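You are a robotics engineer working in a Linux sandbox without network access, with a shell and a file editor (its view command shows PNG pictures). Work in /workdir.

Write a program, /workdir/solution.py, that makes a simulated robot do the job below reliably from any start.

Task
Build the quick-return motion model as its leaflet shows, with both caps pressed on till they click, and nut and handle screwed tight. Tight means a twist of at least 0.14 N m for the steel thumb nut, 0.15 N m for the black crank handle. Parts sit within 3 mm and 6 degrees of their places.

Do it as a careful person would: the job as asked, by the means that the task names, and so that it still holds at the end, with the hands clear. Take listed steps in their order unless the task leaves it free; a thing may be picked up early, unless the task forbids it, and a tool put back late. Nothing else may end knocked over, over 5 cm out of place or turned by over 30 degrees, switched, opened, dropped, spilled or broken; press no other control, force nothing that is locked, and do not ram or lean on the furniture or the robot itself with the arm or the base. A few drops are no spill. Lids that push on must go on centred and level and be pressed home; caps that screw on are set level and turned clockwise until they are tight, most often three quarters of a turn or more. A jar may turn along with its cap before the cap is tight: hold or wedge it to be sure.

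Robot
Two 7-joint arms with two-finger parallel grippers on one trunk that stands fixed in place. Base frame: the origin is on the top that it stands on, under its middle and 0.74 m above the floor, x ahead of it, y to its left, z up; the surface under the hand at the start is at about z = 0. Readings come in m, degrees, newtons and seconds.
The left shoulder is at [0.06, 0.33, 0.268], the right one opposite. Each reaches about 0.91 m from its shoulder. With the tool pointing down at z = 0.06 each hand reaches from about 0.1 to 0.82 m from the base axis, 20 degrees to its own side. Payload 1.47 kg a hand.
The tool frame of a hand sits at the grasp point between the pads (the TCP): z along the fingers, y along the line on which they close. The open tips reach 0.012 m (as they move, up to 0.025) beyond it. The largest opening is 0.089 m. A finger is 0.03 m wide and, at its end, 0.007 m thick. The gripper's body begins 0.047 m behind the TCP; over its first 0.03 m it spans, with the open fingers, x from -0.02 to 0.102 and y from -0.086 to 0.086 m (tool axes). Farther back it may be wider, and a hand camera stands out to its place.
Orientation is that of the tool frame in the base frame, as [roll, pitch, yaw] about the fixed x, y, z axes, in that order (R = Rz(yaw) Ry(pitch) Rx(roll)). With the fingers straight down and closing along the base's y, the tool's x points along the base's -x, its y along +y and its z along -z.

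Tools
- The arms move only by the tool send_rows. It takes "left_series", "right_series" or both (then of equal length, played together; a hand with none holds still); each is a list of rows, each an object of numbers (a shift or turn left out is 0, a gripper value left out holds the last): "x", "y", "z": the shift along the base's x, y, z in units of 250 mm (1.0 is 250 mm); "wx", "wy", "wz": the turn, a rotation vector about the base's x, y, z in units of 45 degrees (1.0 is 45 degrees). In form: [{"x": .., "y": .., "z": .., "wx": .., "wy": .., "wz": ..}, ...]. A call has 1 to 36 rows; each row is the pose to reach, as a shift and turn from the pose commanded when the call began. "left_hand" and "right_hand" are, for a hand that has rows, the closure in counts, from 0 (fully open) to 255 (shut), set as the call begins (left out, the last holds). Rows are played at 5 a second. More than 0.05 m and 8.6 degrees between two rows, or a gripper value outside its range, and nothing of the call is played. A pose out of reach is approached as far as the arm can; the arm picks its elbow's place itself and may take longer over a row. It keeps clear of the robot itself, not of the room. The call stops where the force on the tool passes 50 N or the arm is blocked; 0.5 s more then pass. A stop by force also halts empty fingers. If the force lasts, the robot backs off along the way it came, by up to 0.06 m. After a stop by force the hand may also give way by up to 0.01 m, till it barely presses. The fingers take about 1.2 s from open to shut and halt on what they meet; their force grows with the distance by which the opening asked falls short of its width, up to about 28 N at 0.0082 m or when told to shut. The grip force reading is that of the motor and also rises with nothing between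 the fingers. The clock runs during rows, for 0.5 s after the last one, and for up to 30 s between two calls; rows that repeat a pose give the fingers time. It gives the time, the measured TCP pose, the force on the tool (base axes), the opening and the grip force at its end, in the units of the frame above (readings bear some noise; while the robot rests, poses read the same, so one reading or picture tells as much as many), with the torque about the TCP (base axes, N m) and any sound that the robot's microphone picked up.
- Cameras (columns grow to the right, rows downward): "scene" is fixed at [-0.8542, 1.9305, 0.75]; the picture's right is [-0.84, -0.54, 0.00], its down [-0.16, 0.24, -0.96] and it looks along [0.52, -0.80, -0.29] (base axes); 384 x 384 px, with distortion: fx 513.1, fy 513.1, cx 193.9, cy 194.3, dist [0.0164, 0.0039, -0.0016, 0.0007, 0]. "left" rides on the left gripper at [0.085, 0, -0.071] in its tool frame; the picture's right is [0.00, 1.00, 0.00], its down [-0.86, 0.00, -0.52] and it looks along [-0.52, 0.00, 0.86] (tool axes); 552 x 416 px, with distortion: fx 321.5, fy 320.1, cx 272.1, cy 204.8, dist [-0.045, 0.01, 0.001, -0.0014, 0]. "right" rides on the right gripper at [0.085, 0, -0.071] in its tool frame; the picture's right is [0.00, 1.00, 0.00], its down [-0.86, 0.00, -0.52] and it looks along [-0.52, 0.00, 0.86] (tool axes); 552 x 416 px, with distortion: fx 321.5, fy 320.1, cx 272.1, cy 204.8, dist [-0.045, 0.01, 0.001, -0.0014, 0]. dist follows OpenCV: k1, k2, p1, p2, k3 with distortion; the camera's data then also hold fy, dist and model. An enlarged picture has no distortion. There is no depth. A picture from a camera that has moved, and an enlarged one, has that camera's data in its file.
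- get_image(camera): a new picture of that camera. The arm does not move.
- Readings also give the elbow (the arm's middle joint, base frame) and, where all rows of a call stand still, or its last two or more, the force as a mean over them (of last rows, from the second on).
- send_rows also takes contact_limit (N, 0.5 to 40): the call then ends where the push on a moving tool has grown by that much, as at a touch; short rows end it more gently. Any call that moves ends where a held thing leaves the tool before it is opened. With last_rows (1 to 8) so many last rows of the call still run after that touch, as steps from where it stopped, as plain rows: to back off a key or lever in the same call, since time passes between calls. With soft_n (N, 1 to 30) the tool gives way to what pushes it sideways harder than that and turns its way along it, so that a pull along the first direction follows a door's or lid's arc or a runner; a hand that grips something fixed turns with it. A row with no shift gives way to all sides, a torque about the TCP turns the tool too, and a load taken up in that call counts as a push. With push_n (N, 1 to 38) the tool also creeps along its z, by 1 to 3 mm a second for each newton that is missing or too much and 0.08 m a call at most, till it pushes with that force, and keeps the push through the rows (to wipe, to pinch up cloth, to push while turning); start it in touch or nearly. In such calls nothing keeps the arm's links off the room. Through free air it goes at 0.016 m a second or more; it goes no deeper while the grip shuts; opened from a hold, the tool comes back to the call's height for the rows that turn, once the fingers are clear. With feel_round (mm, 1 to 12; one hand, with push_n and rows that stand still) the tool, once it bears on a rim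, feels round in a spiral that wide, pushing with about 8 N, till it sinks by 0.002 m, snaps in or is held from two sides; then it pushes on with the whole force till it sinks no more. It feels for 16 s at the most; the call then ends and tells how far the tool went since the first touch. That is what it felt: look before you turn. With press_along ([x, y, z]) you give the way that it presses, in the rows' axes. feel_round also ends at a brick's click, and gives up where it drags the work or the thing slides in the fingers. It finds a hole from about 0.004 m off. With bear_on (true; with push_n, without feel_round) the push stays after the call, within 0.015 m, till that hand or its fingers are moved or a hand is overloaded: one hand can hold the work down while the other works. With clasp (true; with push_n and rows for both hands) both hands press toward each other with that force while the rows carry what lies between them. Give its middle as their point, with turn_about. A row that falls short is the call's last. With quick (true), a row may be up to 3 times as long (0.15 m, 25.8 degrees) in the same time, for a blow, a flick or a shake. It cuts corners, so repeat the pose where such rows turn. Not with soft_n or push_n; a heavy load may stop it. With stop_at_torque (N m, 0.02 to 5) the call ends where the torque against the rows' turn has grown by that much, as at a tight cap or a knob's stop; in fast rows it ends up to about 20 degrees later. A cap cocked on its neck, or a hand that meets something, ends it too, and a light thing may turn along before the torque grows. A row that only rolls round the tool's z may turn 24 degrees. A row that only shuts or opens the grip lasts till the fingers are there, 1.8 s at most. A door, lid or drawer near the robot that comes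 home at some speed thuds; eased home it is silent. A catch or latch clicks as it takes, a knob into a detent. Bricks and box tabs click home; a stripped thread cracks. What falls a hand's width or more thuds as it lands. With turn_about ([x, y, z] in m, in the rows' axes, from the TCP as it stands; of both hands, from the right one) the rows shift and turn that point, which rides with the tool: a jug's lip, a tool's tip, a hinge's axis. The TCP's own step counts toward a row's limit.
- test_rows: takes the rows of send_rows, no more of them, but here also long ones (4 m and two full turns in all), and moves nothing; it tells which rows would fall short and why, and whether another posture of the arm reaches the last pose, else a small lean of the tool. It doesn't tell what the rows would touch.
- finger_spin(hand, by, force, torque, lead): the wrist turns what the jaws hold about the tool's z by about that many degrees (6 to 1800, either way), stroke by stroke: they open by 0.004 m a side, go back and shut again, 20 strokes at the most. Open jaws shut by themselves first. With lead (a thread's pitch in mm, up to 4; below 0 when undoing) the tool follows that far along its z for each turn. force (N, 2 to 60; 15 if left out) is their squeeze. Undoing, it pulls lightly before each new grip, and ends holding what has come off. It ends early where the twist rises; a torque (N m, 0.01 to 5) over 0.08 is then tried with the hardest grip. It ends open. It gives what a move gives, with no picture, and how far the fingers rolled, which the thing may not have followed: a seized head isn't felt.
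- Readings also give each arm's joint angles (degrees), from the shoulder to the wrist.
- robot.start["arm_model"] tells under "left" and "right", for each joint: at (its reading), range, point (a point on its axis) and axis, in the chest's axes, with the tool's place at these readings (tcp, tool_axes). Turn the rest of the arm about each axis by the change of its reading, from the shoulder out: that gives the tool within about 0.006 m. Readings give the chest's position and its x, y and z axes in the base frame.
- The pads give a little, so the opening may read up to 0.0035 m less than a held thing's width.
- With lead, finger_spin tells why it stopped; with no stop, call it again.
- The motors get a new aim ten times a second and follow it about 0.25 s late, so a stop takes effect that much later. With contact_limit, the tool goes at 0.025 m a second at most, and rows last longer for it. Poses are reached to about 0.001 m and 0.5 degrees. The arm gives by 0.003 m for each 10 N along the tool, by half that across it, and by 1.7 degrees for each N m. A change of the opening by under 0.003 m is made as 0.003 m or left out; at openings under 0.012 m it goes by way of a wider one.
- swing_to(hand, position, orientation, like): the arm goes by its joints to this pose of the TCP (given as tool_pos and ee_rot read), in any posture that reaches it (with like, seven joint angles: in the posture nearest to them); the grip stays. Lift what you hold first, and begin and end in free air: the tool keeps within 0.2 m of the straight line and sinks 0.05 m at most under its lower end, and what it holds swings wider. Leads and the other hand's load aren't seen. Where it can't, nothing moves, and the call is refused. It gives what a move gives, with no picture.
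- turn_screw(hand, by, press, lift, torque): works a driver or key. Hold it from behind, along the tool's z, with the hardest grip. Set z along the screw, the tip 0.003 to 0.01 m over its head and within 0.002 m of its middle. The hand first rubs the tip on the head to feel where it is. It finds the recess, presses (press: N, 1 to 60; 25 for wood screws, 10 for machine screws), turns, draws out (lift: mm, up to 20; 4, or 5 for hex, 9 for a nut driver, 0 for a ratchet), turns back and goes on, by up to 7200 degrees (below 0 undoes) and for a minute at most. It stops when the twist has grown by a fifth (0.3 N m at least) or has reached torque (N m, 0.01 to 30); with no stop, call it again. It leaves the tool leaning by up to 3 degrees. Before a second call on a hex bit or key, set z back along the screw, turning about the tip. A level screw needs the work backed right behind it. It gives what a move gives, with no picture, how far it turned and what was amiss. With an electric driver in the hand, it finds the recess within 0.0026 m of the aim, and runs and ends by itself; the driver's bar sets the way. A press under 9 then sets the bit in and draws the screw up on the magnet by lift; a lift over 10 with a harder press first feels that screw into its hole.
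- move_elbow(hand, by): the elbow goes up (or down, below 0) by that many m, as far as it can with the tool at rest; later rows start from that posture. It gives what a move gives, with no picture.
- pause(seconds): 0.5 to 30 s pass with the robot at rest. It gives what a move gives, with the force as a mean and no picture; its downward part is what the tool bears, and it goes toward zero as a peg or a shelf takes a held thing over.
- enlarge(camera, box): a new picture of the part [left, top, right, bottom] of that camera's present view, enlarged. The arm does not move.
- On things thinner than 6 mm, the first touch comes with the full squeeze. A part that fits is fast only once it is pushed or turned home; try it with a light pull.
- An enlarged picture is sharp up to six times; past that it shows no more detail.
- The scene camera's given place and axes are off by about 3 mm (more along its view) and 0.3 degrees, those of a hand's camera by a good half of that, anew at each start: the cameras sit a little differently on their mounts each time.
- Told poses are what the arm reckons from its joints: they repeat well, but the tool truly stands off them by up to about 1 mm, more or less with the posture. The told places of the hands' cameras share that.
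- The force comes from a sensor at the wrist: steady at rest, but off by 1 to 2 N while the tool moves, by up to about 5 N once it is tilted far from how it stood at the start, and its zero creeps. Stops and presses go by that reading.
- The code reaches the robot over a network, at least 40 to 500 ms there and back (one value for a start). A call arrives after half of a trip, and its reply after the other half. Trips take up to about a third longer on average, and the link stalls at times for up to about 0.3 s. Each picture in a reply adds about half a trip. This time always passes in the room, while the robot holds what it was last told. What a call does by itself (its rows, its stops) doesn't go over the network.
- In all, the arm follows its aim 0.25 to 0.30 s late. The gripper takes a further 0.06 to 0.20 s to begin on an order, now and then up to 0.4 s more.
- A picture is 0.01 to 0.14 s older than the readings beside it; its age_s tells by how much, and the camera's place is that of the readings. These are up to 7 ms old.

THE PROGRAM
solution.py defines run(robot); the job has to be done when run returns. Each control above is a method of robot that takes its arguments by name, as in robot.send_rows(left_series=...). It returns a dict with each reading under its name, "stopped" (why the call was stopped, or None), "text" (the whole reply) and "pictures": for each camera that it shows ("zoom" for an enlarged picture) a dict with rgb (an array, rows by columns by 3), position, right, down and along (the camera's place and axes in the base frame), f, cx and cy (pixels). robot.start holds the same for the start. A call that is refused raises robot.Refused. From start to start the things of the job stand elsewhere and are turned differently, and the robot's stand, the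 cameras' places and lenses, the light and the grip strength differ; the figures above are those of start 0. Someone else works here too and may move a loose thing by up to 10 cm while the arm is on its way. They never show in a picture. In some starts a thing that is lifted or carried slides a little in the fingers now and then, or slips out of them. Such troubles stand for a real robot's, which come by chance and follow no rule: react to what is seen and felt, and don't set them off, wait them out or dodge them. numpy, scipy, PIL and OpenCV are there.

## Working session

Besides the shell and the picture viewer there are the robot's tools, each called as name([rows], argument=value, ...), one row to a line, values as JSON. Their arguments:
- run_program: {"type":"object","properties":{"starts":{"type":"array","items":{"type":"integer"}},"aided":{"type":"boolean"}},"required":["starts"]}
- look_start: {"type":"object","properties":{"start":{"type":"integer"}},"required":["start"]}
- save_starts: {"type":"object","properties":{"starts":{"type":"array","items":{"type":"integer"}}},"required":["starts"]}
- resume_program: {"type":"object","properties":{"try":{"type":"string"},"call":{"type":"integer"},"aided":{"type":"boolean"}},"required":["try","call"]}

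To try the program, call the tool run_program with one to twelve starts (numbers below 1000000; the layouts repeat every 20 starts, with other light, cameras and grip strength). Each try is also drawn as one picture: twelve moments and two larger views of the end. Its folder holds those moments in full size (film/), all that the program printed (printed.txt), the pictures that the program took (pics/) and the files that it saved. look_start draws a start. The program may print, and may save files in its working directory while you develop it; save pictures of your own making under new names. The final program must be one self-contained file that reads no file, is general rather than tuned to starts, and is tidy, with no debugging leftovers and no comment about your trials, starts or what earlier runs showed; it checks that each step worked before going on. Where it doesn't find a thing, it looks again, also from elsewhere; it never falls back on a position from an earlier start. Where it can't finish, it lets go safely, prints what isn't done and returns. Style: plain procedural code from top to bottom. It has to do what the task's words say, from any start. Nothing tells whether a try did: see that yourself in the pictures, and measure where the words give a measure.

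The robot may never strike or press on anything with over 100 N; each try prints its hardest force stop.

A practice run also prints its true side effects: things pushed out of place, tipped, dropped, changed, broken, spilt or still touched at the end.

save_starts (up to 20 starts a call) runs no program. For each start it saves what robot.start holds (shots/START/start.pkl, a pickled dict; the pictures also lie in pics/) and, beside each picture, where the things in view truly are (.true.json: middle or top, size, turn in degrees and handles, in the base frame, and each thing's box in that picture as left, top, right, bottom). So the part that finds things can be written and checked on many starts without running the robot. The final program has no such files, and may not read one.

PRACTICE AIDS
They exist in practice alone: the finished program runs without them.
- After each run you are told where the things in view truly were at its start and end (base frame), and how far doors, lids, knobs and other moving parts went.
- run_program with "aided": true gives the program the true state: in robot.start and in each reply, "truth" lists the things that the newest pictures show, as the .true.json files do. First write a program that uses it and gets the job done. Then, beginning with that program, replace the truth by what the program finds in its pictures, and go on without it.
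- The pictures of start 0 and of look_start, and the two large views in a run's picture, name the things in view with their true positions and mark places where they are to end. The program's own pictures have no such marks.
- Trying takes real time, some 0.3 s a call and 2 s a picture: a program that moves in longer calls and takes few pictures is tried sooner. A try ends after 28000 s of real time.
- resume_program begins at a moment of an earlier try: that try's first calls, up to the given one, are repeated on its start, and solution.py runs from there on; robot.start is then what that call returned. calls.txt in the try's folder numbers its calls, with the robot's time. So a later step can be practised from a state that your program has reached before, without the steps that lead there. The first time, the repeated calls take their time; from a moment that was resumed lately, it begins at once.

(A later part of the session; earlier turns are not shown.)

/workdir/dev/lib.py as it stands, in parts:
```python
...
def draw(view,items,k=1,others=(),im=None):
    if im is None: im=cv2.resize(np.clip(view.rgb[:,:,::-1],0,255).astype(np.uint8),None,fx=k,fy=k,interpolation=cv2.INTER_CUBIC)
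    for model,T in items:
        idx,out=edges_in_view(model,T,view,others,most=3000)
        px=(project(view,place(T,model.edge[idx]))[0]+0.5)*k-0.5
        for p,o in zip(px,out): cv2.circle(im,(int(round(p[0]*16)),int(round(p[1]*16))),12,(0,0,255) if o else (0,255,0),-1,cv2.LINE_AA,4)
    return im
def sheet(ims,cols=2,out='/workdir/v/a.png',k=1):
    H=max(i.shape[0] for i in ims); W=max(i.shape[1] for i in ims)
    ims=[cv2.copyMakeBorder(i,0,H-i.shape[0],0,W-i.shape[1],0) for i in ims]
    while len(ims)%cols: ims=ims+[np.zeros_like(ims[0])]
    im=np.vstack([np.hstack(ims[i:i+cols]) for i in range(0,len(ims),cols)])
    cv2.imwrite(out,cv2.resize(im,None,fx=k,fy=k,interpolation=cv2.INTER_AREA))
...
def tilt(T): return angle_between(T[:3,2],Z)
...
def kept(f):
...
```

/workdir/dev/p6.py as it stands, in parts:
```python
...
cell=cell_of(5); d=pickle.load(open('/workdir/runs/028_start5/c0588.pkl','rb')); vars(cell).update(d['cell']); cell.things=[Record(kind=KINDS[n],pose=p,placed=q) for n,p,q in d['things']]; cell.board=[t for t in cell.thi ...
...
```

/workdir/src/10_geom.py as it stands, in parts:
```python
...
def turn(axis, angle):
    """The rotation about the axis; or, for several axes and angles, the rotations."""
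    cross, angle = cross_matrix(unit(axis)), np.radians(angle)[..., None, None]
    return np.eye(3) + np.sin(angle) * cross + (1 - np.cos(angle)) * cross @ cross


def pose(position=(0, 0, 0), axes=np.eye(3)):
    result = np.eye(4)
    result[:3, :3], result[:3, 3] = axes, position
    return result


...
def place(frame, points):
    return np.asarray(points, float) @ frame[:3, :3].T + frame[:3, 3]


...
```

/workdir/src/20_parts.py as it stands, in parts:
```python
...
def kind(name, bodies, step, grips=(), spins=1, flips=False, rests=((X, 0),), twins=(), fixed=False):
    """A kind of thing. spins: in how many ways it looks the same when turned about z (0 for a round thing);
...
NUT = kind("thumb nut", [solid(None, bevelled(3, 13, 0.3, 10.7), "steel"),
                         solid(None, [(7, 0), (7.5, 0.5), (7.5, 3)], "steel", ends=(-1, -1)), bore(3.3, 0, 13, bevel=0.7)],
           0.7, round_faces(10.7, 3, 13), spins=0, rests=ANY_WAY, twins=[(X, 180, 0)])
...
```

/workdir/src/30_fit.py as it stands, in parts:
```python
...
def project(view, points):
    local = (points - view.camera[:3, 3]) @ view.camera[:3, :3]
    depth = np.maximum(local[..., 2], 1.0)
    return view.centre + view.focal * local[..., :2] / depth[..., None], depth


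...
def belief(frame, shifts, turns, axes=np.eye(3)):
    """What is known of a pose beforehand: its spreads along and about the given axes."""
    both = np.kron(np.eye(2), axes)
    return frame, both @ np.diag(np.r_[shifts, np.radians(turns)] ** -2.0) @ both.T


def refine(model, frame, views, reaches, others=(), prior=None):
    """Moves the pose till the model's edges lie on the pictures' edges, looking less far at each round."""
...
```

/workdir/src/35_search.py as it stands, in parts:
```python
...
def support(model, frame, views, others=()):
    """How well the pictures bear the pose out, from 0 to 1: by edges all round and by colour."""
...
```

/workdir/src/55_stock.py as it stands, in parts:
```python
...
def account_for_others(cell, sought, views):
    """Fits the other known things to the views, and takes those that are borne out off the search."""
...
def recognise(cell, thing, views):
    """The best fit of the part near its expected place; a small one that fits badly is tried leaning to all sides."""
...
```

run_program(starts=[43,44,46,47,49,50], aided=true)

```text
start 43: the program ran to its end; ended at 1339 s after 814 calls; force stops 0; side effects: none; picture: runs/035_start43/film.png
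truly, at the start (base frame, m): motion board middle [0.292, 0.062, 0.028], turned 171.0 degrees; blue crank wheel middle [0.247, 0.284, 0.027], turned -176.0 degrees; orange timing pin middle [0.324, 0.248, 0.026], turned 38.0 degrees; yellow slotted arm middle [0.278, 0.448, 0.025], turned -146.0 degrees; brass slide block middle [0.343, 0.401, 0.013], turned 75.0 degrees; guide rail middle [0.282, -0.153, 0.015], turned -102.0 degrees; guide rail middle [0.424, -0.373, 0.015], turned -65.0 degrees; green ram middle [0.263, -0.273, 0.03], turned 166.0 degrees; black link middle [0.23, -0.324, 0.021], turned -12.0 degrees; curved red arrow middle [0.443, -0.238, 0.014], turned -176.0 degrees; double red arrow middle [0.26, -0.392, 0.012], turned -106.0 degrees; white push cap middle [0.438, 0.514, 0.01], turned -150.0 degrees; white push cap middle [0.409, 0.343, 0.015], turned -107.0 degrees; steel thumb nut middle [0.524, 0.307, 0.01], turned 76.0 degrees; black crank handle middle [0.528, 0.459, 0.015], turned 109.0 degrees; motion model leaflet middle [0.626, 0.06, 0.133], turned -90.0 degrees
truly, at the end (base frame, m): motion board middle [0.292, 0.062, 0.028], turned 171.0 degrees; blue crank wheel middle [0.316, 0.026, 0.038], turned 169.0 degrees; orange timing pin middle [0.322, 0.058, 0.026], turned -43.0 degrees; yellow slotted arm middle [0.313, 0.003, 0.048], turned -177.0 degrees; brass slide block middle [0.312, 0.003, 0.042], turned 3.0 degrees; guide rail middle [0.235, 0.108, 0.023], turned -9.0 degrees; guide rail middle [0.195, 0.115, 0.023], turned -9.0 degrees; green ram middle [0.209, 0.073, 0.038], turned 170.0 degrees; black link middle [0.21, 0.036, 0.048], turned 91.0 degrees; curved red arrow middle [0.443, -0.238, 0.014], turned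 -176.0 degrees; double red arrow middle [0.26, -0.392, 0.012], turned -106.0 degrees; white push cap middle [0.21, -0.002, 0.057], turned 41.0 degrees; white push cap middle [0.209, 0.073, 0.058], turned -161.0 degrees; steel thumb nut middle [0.524, 0.307, 0.01], turned 76.0 degrees; black crank handle middle [0.312, 0.004, 0.058], turned 43.0 degrees; parts board middle [0.356, 0.375, 0.014], turned -90.0 degrees
Not fitted: thumb nut, double arrow, curved arrow

start 44: the program ran to its end; ended at 1287 s after 649 calls; force stops 0; side effects: none; picture: runs/035_start44/film.png
truly, at the start (base frame, m): motion board middle [0.323, -0.036, 0.028], turned -88.0 degrees; blue crank wheel middle [0.19, 0.212, 0.026], turned -122.0 degrees; orange timing pin middle [0.414, 0.269, 0.026], turned -156.0 degrees; yellow slotted arm middle [0.317, 0.374, 0.026], turned 36.0 degrees; brass slide block middle [0.458, 0.178, 0.013], turned -11.0 degrees; guide rail middle [0.488, -0.456, 0.015], turned -6.0 degrees; guide rail middle [0.266, -0.401, 0.015], turned -91.0 degrees; green ram middle [0.297, -0.238, 0.03], turned -21.0 degrees; black link middle [0.253, -0.434, 0.021], turned -2.0 degrees; curved red arrow middle [0.379, -0.351, 0.014], turned 100.0 degrees; double red arrow middle [0.305, -0.496, 0.012], turned -108.0 degrees; white push cap middle [0.495, 0.168, 0.015], turned -124.0 degrees; white push cap middle [0.286, 0.167, 0.015], turned 116.0 degrees; steel thumb nut middle [0.347, 0.228, 0.015], turned 163.0 degrees; black crank handle middle [0.467, 0.352, 0.019], turned -49.0 degrees; motion model leaflet middle [0.63, -0.038, 0.133], turned -90.0 degrees
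truly, at the end (base frame, m): motion board middle [0.323, -0.036, 0.028], turned -88.0 degrees; blue crank wheel middle [0.354, -0.005, 0.038], turned -89.0 degrees; orange timing pin middle [0.321, -0.006, 0.026], turned 127.0 degrees; yellow slotted arm middle [0.376, -0.005, 0.049], turned -76.0 degrees; brass slide block middle [0.376, -0.005, 0.042], turned -76.0 degrees; guide rail middle [0.291, -0.141, 0.023], turned 92.0 degrees; guide rail middle [0.289, -0.102, 0.023], turned -88.0 degrees; green ram middle [0.328, -0.121, 0.038], turned -88.0 degrees; black link middle [0.364, -0.112, 0.048], turned 13.0 degrees; curved red arrow middle [0.297, -0.004, 0.022], turned -89.0 degrees; double red arrow middle [0.292, -0.173, 0.022], turned -88.0 degrees; white push cap middle [0.328, -0.121, 0.058], turned -122.0 degrees; white push cap middle [0.401, -0.104, 0.058], turned 89.0 degrees; steel thumb nut middle [0.35, 0.095, 0.051], turned 126.0 degrees; black crank handle middle [0.376, -0.005, 0.058], turned -100.0 degrees; parts board middle [0.341, -0.36, 0.009], turned -92.0 degrees
The model is built: both caps clicked, and the nut and the handle are tight.

start 46: the program ran to its end; ended at 1586 s after 741 calls; force stops 0; side effects: none; picture: runs/035_start46/film.png
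truly, at the start (base frame, m): motion board middle [0.326, -0.194, 0.028], turned -94.0 degrees; blue crank wheel middle [0.185, 0.075, 0.026], turned -57.0 degrees; orange timing pin middle [0.525, 0.114, 0.018], turned 64.0 degrees; yellow slotted arm middle [0.491, 0.215, 0.023], turned -16.0 degrees; brass slide block middle [0.296, 0.137, 0.013], turned 161.0 degrees; guide rail middle [0.291, -0.449, 0.015], turned -94.0 degrees; guide rail middle [0.351, -0.482, 0.015], turned 87.0 degrees; green ram middle [0.226, -0.501, 0.03], turned -170.0 degrees; black link middle [0.266, -0.626, 0.021], turned -4.0 degrees; curved red arrow middle [0.47, -0.541, 0.014], turned 92.0 degrees; double red arrow middle [0.187, -0.627, 0.013], turned 176.0 degrees; white push cap middle [0.237, 0.165, 0.015], turned 71.0 degrees; white push cap middle [0.321, 0.187, 0.015], turned -130.0 degrees; steel thumb nut middle [0.394, 0.082, 0.015], turned -173.0 degrees; black crank handle middle [0.352, 0.002, 0.019], turned 14.0 degrees; motion model leaflet middle [0.626, -0.19, 0.133], turned -90.0 degrees
truly, at the end (base frame, m): motion board middle [0.325, -0.193, 0.028], turned -94.0 degrees; blue crank wheel middle [0.359, -0.165, 0.038], turned -95.0 degrees; orange timing pin middle [0.326, -0.163, 0.026], turned 29.0 degrees; yellow slotted arm middle [0.382, -0.166, 0.048], turned -81.0 degrees; brass slide block middle [0.381, -0.167, 0.042], turned 99.0 degrees; guide rail middle [0.286, -0.255, 0.023], turned -93.0 degrees; guide rail middle [0.283, -0.294, 0.023], turned 86.0 degrees; green ram middle [0.324, -0.277, 0.038], turned -93.0 degrees; black link middle [0.36, -0.272, 0.048], turned 7.0 degrees; curved red arrow middle [0.303, -0.159, 0.022], turned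 -94.0 degrees; double red arrow middle [0.281, -0.326, 0.022], turned -94.0 degrees; white push cap middle [0.324, -0.277, 0.058], turned 2.0 degrees; white push cap middle [0.397, -0.268, 0.058], turned 170.0 degrees; steel thumb nut middle [0.366, -0.065, 0.051], turned 162.0 degrees; black crank handle middle [0.381, -0.168, 0.058], turned -28.0 degrees; motion model leaflet middle [0.626, -0.19, 0.133], turned -90.0 degrees
The model is built: both caps clicked, and the nut and the handle are tight.

start 47: the program ran to its end; ended at 1058 s after 597 calls; force stops 0; side effects: none; picture: runs/035_start47/film.png
truly, at the start (base frame, m): motion board middle [0.322, -0.041, 0.028], turned -173.0 degrees; blue crank wheel middle [0.187, 0.228, 0.027], turned 158.0 degrees; orange timing pin middle [0.454, 0.215, 0.026], turned -177.0 degrees; yellow slotted arm middle [0.24, 0.428, 0.02], turned -1.0 degrees; brass slide block middle [0.403, 0.172, 0.013], turned -77.0 degrees; guide rail middle [0.355, -0.493, 0.013], turned 111.0 degrees; guide rail middle [0.284, -0.303, 0.015], turned -90.0 degrees; green ram middle [0.185, -0.361, 0.027], turned 89.0 degrees; black link middle [0.271, -0.433, 0.021], turned 0.0 degrees; curved red arrow middle [0.413, -0.355, 0.014], turned -128.0 degrees; double red arrow middle [0.519, -0.454, 0.013], turned -12.0 degrees; white push cap middle [0.461, 0.395, 0.015], turned 174.0 degrees; white push cap middle [0.303, 0.27, 0.015], turned -31.0 degrees; steel thumb nut middle [0.399, 0.333, 0.015], turned -64.0 degrees; black crank handle middle [0.474, 0.346, 0.019], turned -71.0 degrees; parts board middle [0.317, 0.3, 0.014], turned -95.0 degrees
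truly, at the end (base frame, m): motion board middle [0.322, -0.041, 0.028], turned -173.0 degrees; blue crank wheel middle [0.355, -0.069, 0.038], turned -173.0 degrees; orange timing pin middle [0.351, -0.037, 0.026], turned 129.0 degrees; yellow slotted arm middle [0.358, -0.091, 0.049], turned -161.0 degrees; brass slide block middle [0.358, -0.092, 0.042], turned -158.0 degrees; guide rail middle [0.214, -0.018, 0.023], turned -173.0 degrees; guide rail middle [0.253, -0.014, 0.023], turned 8.0 degrees; green ram middle [0.239, -0.055, 0.038], turned -172.0 degrees; black link middle [0.25, -0.09, 0.048], turned 108.0 degrees; curved red arrow middle [0.351, -0.013, 0.022], turned -172.0 degrees; double red arrow middle [0.182, -0.022, 0.022], turned -173.0 degrees; white push cap middle [0.239, -0.055, 0.058], turned 92.0 degrees; white push cap middle [0.261, -0.126, 0.058], turned -53.0 degrees; steel thumb nut middle [0.455, -0.057, 0.051], turned -116.0 degrees; black crank handle middle [0.358, -0.091, 0.058], turned -137.0 degrees; parts board middle [0.356, -0.355, 0.009], turned -90.0 degrees
The model is built: both caps clicked, and the nut and the handle are tight.

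start 49: the program ran to its end; ended at 1053 s after 593 calls; force stops 0; side effects: none; picture: runs/035_start49/film.png
truly, at the start (base frame, m): motion board middle [0.311, -0.19, 0.028], turned -90.0 degrees; blue crank wheel middle [0.191, 0.096, 0.027], turned 121.0 degrees; orange timing pin middle [0.404, 0.033, 0.026], turned 38.0 degrees; yellow slotted arm middle [0.38, 0.188, 0.02], turned -71.0 degrees; brass slide block middle [0.406, -0.004, 0.013], turned -75.0 degrees; guide rail middle [0.387, -0.641, 0.014], turned 162.0 degrees; guide rail middle [0.356, -0.401, 0.015], turned 63.0 degrees; green ram middle [0.298, -0.629, 0.03], turned 136.0 degrees; black link middle [0.271, -0.583, 0.021], turned 0.0 degrees; curved red arrow middle [0.408, -0.507, 0.014], turned 39.0 degrees; double red arrow middle [0.497, -0.588, 0.014], turned 13.0 degrees; white push cap middle [0.497, 0.054, 0.015], turned -131.0 degrees; white push cap middle [0.475, 0.206, 0.015], turned 60.0 degrees; steel thumb nut middle [0.383, 0.069, 0.015], turned 15.0 degrees; black crank handle middle [0.515, 0.151, 0.019], turned 178.0 degrees; motion model leaflet middle [0.628, -0.201, 0.133], turned -90.0 degrees
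truly, at the end (base frame, m): motion board middle [0.311, -0.19, 0.028], turned -90.0 degrees; blue crank wheel middle [0.343, -0.16, 0.038], turned -91.0 degrees; orange timing pin middle [0.31, -0.16, 0.026], turned 10.0 degrees; yellow slotted arm middle [0.365, -0.16, 0.048], turned -78.0 degrees; brass slide block middle [0.365, -0.16, 0.042], turned -168.0 degrees; guide rail middle [0.275, -0.294, 0.023], turned -90.0 degrees; guide rail middle [0.275, -0.254, 0.023], turned 90.0 degrees; green ram middle [0.314, -0.274, 0.038], turned -90.0 degrees; black link middle [0.351, -0.267, 0.048], turned -168.0 degrees; curved red arrow middle [0.286, -0.157, 0.022], turned -90.0 degrees; double red arrow middle [0.275, -0.326, 0.022], turned 90.0 degrees; white push cap middle [0.387, -0.26, 0.058], turned -159.0 degrees; white push cap middle [0.314, -0.274, 0.058], turned 15.0 degrees; steel thumb nut middle [0.343, -0.06, 0.051], turned 4.0 degrees; black crank handle middle [0.365, -0.161, 0.058], turned 121.0 degrees; motion model leaflet middle [0.628, -0.201, 0.133], turned -90.0 degrees
The model is built: both caps clicked, and the nut and the handle are tight.

start 50: the program ran to its end; ended at 1309 s after 613 calls; force stops 0; side effects: none; picture: runs/035_start50/film.png
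truly, at the start (base frame, m): motion board middle [0.246, -0.111, 0.028], turned 0.0 degrees; blue crank wheel middle [0.228, 0.209, 0.027], turned -38.0 degrees; orange timing pin middle [0.349, 0.282, 0.026], turned 86.0 degrees; yellow slotted arm middle [0.514, 0.269, 0.022], turned -3.0 degrees; brass slide block middle [0.528, 0.216, 0.01], turned -85.0 degrees; guide rail middle [0.213, -0.388, 0.015], turned 63.0 degrees; guide rail middle [0.495, -0.481, 0.015], turned -89.0 degrees; green ram middle [0.204, -0.451, 0.03], turned -90.0 degrees; black link middle [0.271, -0.533, 0.021], turned 0.0 degrees; curved red arrow middle [0.512, -0.399, 0.014], turned -15.0 degrees; double red arrow middle [0.369, -0.403, 0.014], turned -96.0 degrees; white push cap middle [0.346, 0.227, 0.015], turned 114.0 degrees; steel thumb nut middle [0.366, 0.121, 0.015], turned -101.0 degrees; black crank handle middle [0.295, 0.106, 0.019], turned -46.0 degrees; parts board middle [0.356, 0.175, 0.014], turned -90.0 degrees; motion model leaflet middle [0.626, -0.14, 0.133], turned -90.0 degrees
truly, at the end (base frame, m): motion board middle [0.246, -0.11, 0.028], turned 0.0 degrees; blue crank wheel middle [0.217, -0.078, 0.038], turned -2.0 degrees; orange timing pin middle [0.216, -0.111, 0.026], turned 10.0 degrees; yellow slotted arm middle [0.216, -0.056, 0.049], turned 12.0 degrees; brass slide block middle [0.217, -0.055, 0.042], turned -170.0 degrees; guide rail middle [0.35, -0.146, 0.023], turned 180.0 degrees; guide rail middle [0.31, -0.146, 0.023], turned 0.0 degrees; green ram middle [0.331, -0.108, 0.038], turned 0.0 degrees; black link middle [0.324, -0.071, 0.048], turned 101.0 degrees; curved red arrow middle [0.213, -0.134, 0.022], turned 0.0 degrees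; double red arrow middle [0.382, -0.147, 0.022], turned 0.0 degrees; white push cap middle [0.331, -0.108, 0.058], turned -25.0 degrees; white push cap middle [0.317, -0.034, 0.058], turned 65.0 degrees; steel thumb nut middle [0.116, -0.077, 0.051], turned -138.0 degrees; black crank handle middle [0.217, -0.056, 0.058], turned -91.0 degrees; parts board middle [0.356, -0.455, 0.009], turned -90.0 degrees
The model is built: both caps clicked, and the nut and the handle are tight.
```

```bash
cd /workdir; ls runs/035_start44 | grep -v "^[ksc][0-9]"; cat dev/odd.sh; for r in 43 44 46 47 49 50; do tail -1 runs/035_start$r/log.txt; done; N=30 W=190 dev/odd.sh 035_start43
```

```text
calls.txt
film
film.png
log.txt
pics
printed.txt
solution.py
#!/bin/bash
# anomalies of runs
for r in "$@"; do echo "== $r"; awk '/STEP/{step=$0; shown=0} /False|FAILED|SLIP|SHOVE|HAND_OVER|FIND_BOARD|put_down|leant|left the tool|Traceback|Error|blocked|plan None|END/{ if(!shown){print step; shown=1}; print }' /workdir/runs/$r/log.txt | sed "s/ cpu [0-9.]*$//; s/  */ /g" | cut -c1-${W:-130} | awk '{k=$3 $4 $5 $6; if(k==last){n++} else {if(n>1)print "   (x" n ")"; n=1; print}; last=k}' | head -${N:-25}; done
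 814 1339 END real 2118 cpu 256 rss 516
 649 1286 END real 2310 cpu 140 rss 460
 741 1586 END real 2738 cpu 140 rss 477
 597 1058 END real 2009 cpu 116 rss 444
 593 1053 END real 1973 cpu 122 rss 458
 611 1309 END real 2811 cpu 671 rss 456
== 035_start43
 67 100 inspect thumb nut False [525.4 306.5 10.9] s0.17 err [ 1.4 -0.5 0.9] tilt 90/42
   (x12)
 219 310 LOCATE False
 651 1107 STEP thumb nut 0
 663 1122 inspect thumb nut False [295.7 -6.6 16.3] s0.04 err [-228.3 -313.6 6.3] tilt 30/41
   (x12)
 812 1331 LOCATE False
 812 1331 FAILED thumb nut
 814 1339 END real 2118 cpu 256 rss 516
```

```bash
cd /workdir; N=30 W=190 dev/odd.sh 035_start44 035_start46 035_start47 035_start49 035_start50; grep -c REFUSED runs/035*/log.txt; cat > dev/n3.py <<'E'
exec(open('/workdir/dev/lib.py').read())
d=kept('/workdir/runs/035_start43/k0067_insp_thumb_nut.pkl'); cell=d.cell; th=cell.things[d.index]; vs=d.views; kind=NUT
account_for_others(cell,th,vs)
c=np.array([523.7,306.8,10.2]); R=turn(Z,-2)@turn(Y,42); g=pose(c-R@kind.model.centre,R)
g=refine(kind.model,g,vs,(2.5,1.5,0.8,0.5),prior=belief(g,(5,5,3),(20,20,20))); f=support(kind.model,g,vs); print(f,tilt(g),place(g,kind.model.centre))
print(recognise(cell,th,vs).fit)
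def crop(v,im,k): 
    p=(project(v,c)[0]*k).astype(int); return im[max(p[1]-200,0):p[1]+200,max(p[0]-200,0):p[0]+200]
sheet([crop(v,draw(v,it,2),2) for it in ([],[(kind.model,g)]) for v in vs])
E
python3 dev/n3.py
```

```text
== 035_start44
 170 257 STEP slide block 0
 184 285 grip False w 89.0/20.0
 217 336 STEP guide rail 0
 226 351 grip False w 89.0/12.0
 232 362 inspect guide rail False [ 266.2 -400.3 14. ] s0.00 err [ -9.8 -86.3 -1. ] tilt 0/0
 488 779 STEP crank handle 0
 503 806 . swing_to {'hand': 'left'} | stopped (left hand): the held thing left the tool {} at [441.9 145.2 108.9] F [-4.3, -7.1, 0.2] M [0.65, -0.45, -0.02] w 0.0 rot [179.9, 0.1, -24.5] 
 505 809 CLEAR_AFTER_SLIP None
 509 814 inspect crank handle False [441.6 145.3 19. ] s0.00 err [-28.4 -62.7 0. ] tilt 0/0
 614 1226 STEP curved arrow 0
 649 1286 END real 2310 cpu 140 rss 460
== 035_start46
 322 520 STEP link 0
 346 571 . swing_to {'hand': 'right'} | stopped (right hand): the held thing left the tool {'heard': 'thud'} at [ 338.9 -371.7 116.3] F [0.8, 0.1, -0.1] M [0.02, 0.09, 0.04] w 0.0 rot [179.7
 350 578 CLEAR_AFTER_SLIP None
 355 584 inspect link False [ 342.5 -372.5 3.1] s0.02 tilt 0
 412 675 seated False e0.30 d [-0.8 -0. -2.8] truth vs seat err [ 0.6 -0.2 3.5] tilt 0/174
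 615 1367 STEP double arrow 0
 636 1403 . swing_to {'hand': 'right'} | stopped (right hand): the held thing left the tool {} at [ 265.1 -323. 155.1] F [0.6, 0.2, 0.4] M [-0.06, 0.09, 0.04] w 0.0 rot [179.7, -0.6, -3.3] 
 637 1405 CLEAR_AFTER_SLIP None
 677 1467 STEP curved arrow 0
 707 1526 put_down True [352. 155.4 88.4] lean 0
 741 1586 END real 2738 cpu 140 rss 477
== 035_start47
 277 346 STEP ram 0
 298 397 put_down True [ 364.4 -308.2 82. ] lean 45
 562 994 STEP curved arrow 0
 597 1058 END real 2009 cpu 116 rss 444
== 035_start49
 98 114 STEP timing pin 0
 122 153 SET_IN False
 122 153 slide_on False short 2 height 15.1 goal z 51.2 err [ -1.1 -0. -17. ] tilt 0/0
 561 1004 STEP curved arrow 0
 593 1053 END real 1973 cpu 122 rss 458
== 035_start50
 178 267 STEP slide block 0
 200 312 put_down True [449.5 -62.2 64.6] lean 50
 539 1164 STEP double arrow 0
 559 1195 TRAVEL FAILED right [ 425.9 -147.3 72.4] -> [ 336.5 -171.9 96.8] lean 0 yaw 90
   (x17)
 577 1252 STEP curved arrow 0
 611 1309 END real 2811 cpu 671 rss 456
runs/035_start43/log.txt:0
runs/035_start44/log.txt:0
runs/035_start46/log.txt:0
runs/035_start47/log.txt:0
runs/035_start49/log.txt:0
runs/035_start50/log.txt:2
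Record(edges=np.float64(0.5266483608632309), colour=np.float64(0.885232339511147), seen=np.float64(1.0), evidence=np.float64(55.141746143327055), score=np.float64(0.5266483608632309)) 42.2590488962218 [523.2  306.98   9.18]
Record(edges=np.float64(0.3047724868007928), colour=np.float64(0.9556468397414832), seen=np.float64(1.0), evidence=np.float64(-8.065191701009105), score=np.float64(0.2834384127247373))
```

View /workdir/v/a.png

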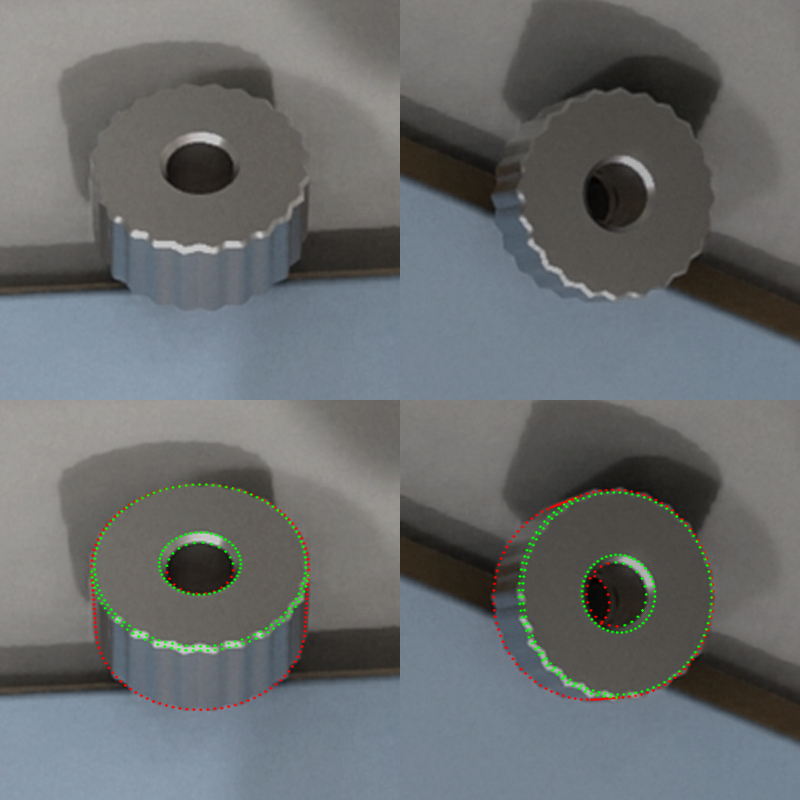

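```bash
cd /workdir; awk '$1>=395 && $1<=450' runs/035_start46/log.txt | grep -v "adjust\|push_n" | cut -c1-170 | sed 's/M \[[^]]*\]//'; echo; awk '$1>=112 && $1<=140' runs/035_start49/log.txt | cut -c1-170; echo; awk '$1>=545 && $1<=580' runs/035_start50/log.txt | cut -c1-170 | head -40
```

```text
 396  650   advance left -0.7 F [0.6 0.3 0.2] off [0.06, 0.64]
 398  653   advance left 0.2 F [0.5 0.4 0.2] off [0.2, 0.44]
 400  657   advance left 0.4 F [0.5 0.3 0.7] off [-0.01, 0.3]
 400  657   slide_on True short 0 height -1.6 goal z 73.6 err [ 0.6 -0.2  1.5] tilt 0/180
 412  675   true_pose e0.56 d [-0.8 -0.  -2.8] [-0.7  3.3 -0.4] err [-0.2 -0.2  0.7] tilt 3/174 arm [4]
 412  675  seated False e0.30 d [-0.8 -0.  -2.8] truth vs seat err [ 0.6 -0.2  3.5] tilt 0/174
 418  682  inspect link True [ 360.7 -273.1   45.6] s0.62 err [ 0.7 -0.1 -0.4] tilt 6/174 cpu 1.9
 418  682  plan right cost 0.94 open +18 pitch 15 lean 10 yaw 6 at [ 6.1  0.  -4.7] cpu 0.3
 424  696   advance left 0.8 F [0.8 0.2 0.5] off [-0.24, -0.49]
 425  698  grip True w 17.5/18.0
 428  703   load e0.70 d [-0.26, 0.0, -1.08] [-0.  -0.4  0.1] err [-0.2 -0.  -1. ] tilt 7/174 cpu 0.2
 430  707   seat True board e0.57 d[-1.1 -0.4 -0.3] cpu 0.1
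 434  717   advance left 1.1 F [-0.4  0.6  0.7] off [0.35, 0.05]
 436  722   steady True left height -0.9 [-0.5 -0.1 13.4]
 442  728   seat True board e0.62 d[ 0.4  0.1 -0.8] d arm e0.66 d[ 1.  -0.1 -0.7] ram e0.61 d[ 0.6  0.8 -1. ] cpu 0.3
 444  731   load e0.69 d [0.06, 0.01, -0.02] [ 0.  -0.1 -0.1] err [ 0.8  0.1 -1. ] tilt 0/179 cpu 0.2
 446  736   advance left -0.4 F [1.1 0.1 0.4] off [0.5, -0.14]
 448  740   advance left 0.4 F [1.4 0.  0.2] off [-0.03, 0.14]
 450  744   advance left 1.2 F [ 1.6 -0.2  3.2] off [0.14, 0.18]
 450  744   slide_on True short 0 height -0.8 goal z 65.0 err [ 0.1 -0.1 -0.5] tilt 0/179

 114  144   load e0.71 d [-0.2, 0.05, 0.27] [-0.4  0.1 -0. ] err [-0.1 -0.3 -0.1] tilt 0/0 cpu 0.1
 118  147   seat True board e0.63 d[-0.4  0.   0.1] wheel e0.66 d[-0.3  0.   0.3] cpu 0.2
 120  149   load e0.71 d [-0.02, -0.03, 0.03] [ 0.1 -0.   0. ] err [-0.2  0.4  0.2] tilt 0/0 cpu 0.1
 121  150   adjust True res [0.2, 0.22, -0.35] 0.21
 122  153    . send_rows {'contact_limit': 6} | row 10 (right hand): TOUCH {} at [ 311.6 -160.    68.3] F [-0.1, 0.1, -0.4] M [-0.02, 0.0, 0.0] w 15.6 rot [-179.8, 0.2, 1
 122  153   advance left 4.1 F [-0.1  0.1 -0.4] off [0.4, 0.12]
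 122  153  SET_IN False
 122  153   slide_on False short 2 height 15.1 goal z 51.2 err [ -1.1  -0.  -17. ] tilt 0/0
 124  156   load e0.69 d [-0.01, 0.02, -0.03] [-0.  -0.1 -0. ] err [ 0.3 -0.   0.3] tilt 0/0 cpu 0.1
 128  158   seat True board e0.62 d[0.1 0.1 0.2] wheel e0.71 d[-0.   0.3  0.2] cpu 0.2
 130  160   load e0.72 d [0.02, -0.02, 0.02] [0.1 0.  0. ] err [0.5 0.1 0.6] tilt 0/0 cpu 0.1
 131  161   adjust True res [0.25, 0.33, 0.02] 0.37
 132  164   advance left -0.8 F [ 0.2  0.2 -0.5] off [0.45, 0.33]
 133  165   adjust True res [-0.1, 0.33, 0.62] 0.27
 134  168   advance left 0.8 F [-1.1 -0.6  2.9] off [0.4, 0.53]
 134  168   slide_on True short 2 height -1.2 goal z 51.4 err [ 0.   0.1 -0.8] tilt 0/0

 545 1171  inspect double arrow True [ 369.4 -402.4   14.2] s0.65 err [0.4 0.6 0.2] tilt 0/0 cpu 1.0
 545 1171  plan right cost 0.96 open +18 pitch 0 lean 0 yaw -6 at [0.  0.  1.5] cpu 0.5
 550 1179   adjust True res [-0.02, -0.16, 0.06] 0.31
 552 1184   advance left -0.7 F [-0.1  0.6 -0.6] off [-0.02, -0.12]
 553 1186  grip True w 13.3/13.0
 557 1190   load e0.70 d [0.22, -0.06, 1.34] [ 0.  -0.1 -0.1] err [0.5 0.4 0.1] tilt 0/0 cpu 0.2
 559 1195   TRAVEL FAILED right [ 425.9 -147.3   72.4] -> [ 336.5 -171.9   96.8] lean 0 yaw 90
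 559 1195   TRAVEL FAILED right [ 425.9 -147.3   72.4] -> [ 336.5 -196.9   71.8] lean 0 yaw 90
 559 1195   TRAVEL FAILED right [ 425.9 -147.3   72.4] -> [ 336.5 -196.9   96.8] lean 0 yaw 90
 559 1195   TRAVEL FAILED right [ 425.9 -147.3   72.4] -> [ 311.5 -172.    96.8] lean 0 yaw 90
 559 1195   TRAVEL FAILED right [ 425.9 -147.3   72.4] -> [ 336.4 -146.9  126.8] lean 0 yaw 90
 559 1195   TRAVEL FAILED right [ 425.9 -147.3   72.4] -> [ 356.5 -171.9   71.8] lean 0 yaw 90
 559 1195   TRAVEL FAILED right [ 425.9 -147.3   72.4] -> [ 336.5 -171.9  126.8] lean 0 yaw 90
 559 1195   TRAVEL FAILED right [ 425.9 -147.3   72.4] -> [ 336.3 -121.9  126.8] lean 0 yaw 90
 559 1195   TRAVEL FAILED right [ 425.9 -147.3   72.4] -> [ 356.5 -196.9   71.8] lean 0 yaw 90
 559 1195   TRAVEL FAILED right [ 425.9 -147.3   72.4] -> [ 311.5 -197.    96.8] lean 0 yaw 90
 559 1195   TRAVEL FAILED right [ 425.9 -147.3   72.4] -> [ 311.4 -147.   126.8] lean 0 yaw 90
 559 1195   TRAVEL FAILED right [ 425.9 -147.3   72.4] -> [ 311.5 -172.   126.8] lean 0 yaw 90
 559 1195   TRAVEL FAILED right [ 425.9 -147.3   72.4] -> [ 311.3 -122.   126.8] lean 0 yaw 90
 559 1195   TRAVEL FAILED right [ 425.9 -147.3   72.4] -> [ 311.5 -197.   126.8] lean 0 yaw 90
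 559 1195   TRAVEL FAILED right [ 425.9 -147.3   72.4] -> [311.2 -97.  126.8] lean 0 yaw 90
 559 1195   TRAVEL FAILED right [ 425.9 -147.3   72.4] -> [311.2 -72.  126.8] lean 0 yaw 90
 559 1195   TRAVEL FAILED right [ 425.9 -147.3   72.4] -> [336.2 -96.9 126.8] lean 0 yaw 90
 561 1226   seat True board e0.49 d[0.7 0.4 0.2] cpu 0.1
 566 1234   load e0.71 d [-0.03, 0.01, 0.03] [-0.  -0.   0.1] err [-0.5 -0.1 -1. ] tilt 0/0 cpu 0.2
 567 1236   adjust True res [0.34, -1.2, 0.02] 0.21
 568 1241    . send_rows {'contact_limit': 5} | row 17 (right hand): TOUCH {} at [ 382.1 -147.5   43.6] F [0.1, 1.9, -0.1] M [-0.08, -0.04, 0.0] w 12.7 rot [-179.8, 0.0, 
 568 1241   advance left 2.5 F [ 0.1  1.9 -0.1] off [0.24, -0.3]
 568 1241   slide_on True short 0 height 0.5 goal z 43.1 err [-0.2 -0.  -0.5] tilt 0/0
 577 1252   true_pose e0.74 d [-0.1  0.2  0.2] [-0.1 -0.2 -0.3] err [-0.3  0.2 -0.2] tilt 0/0 arm [0]
 577 1252  seated True e0.73 d [-0.1  0.2  0. ] truth vs seat err [-0.2 -0.  -0.5] tilt 0/0
 577 1252 STEP curved arrow 0
```

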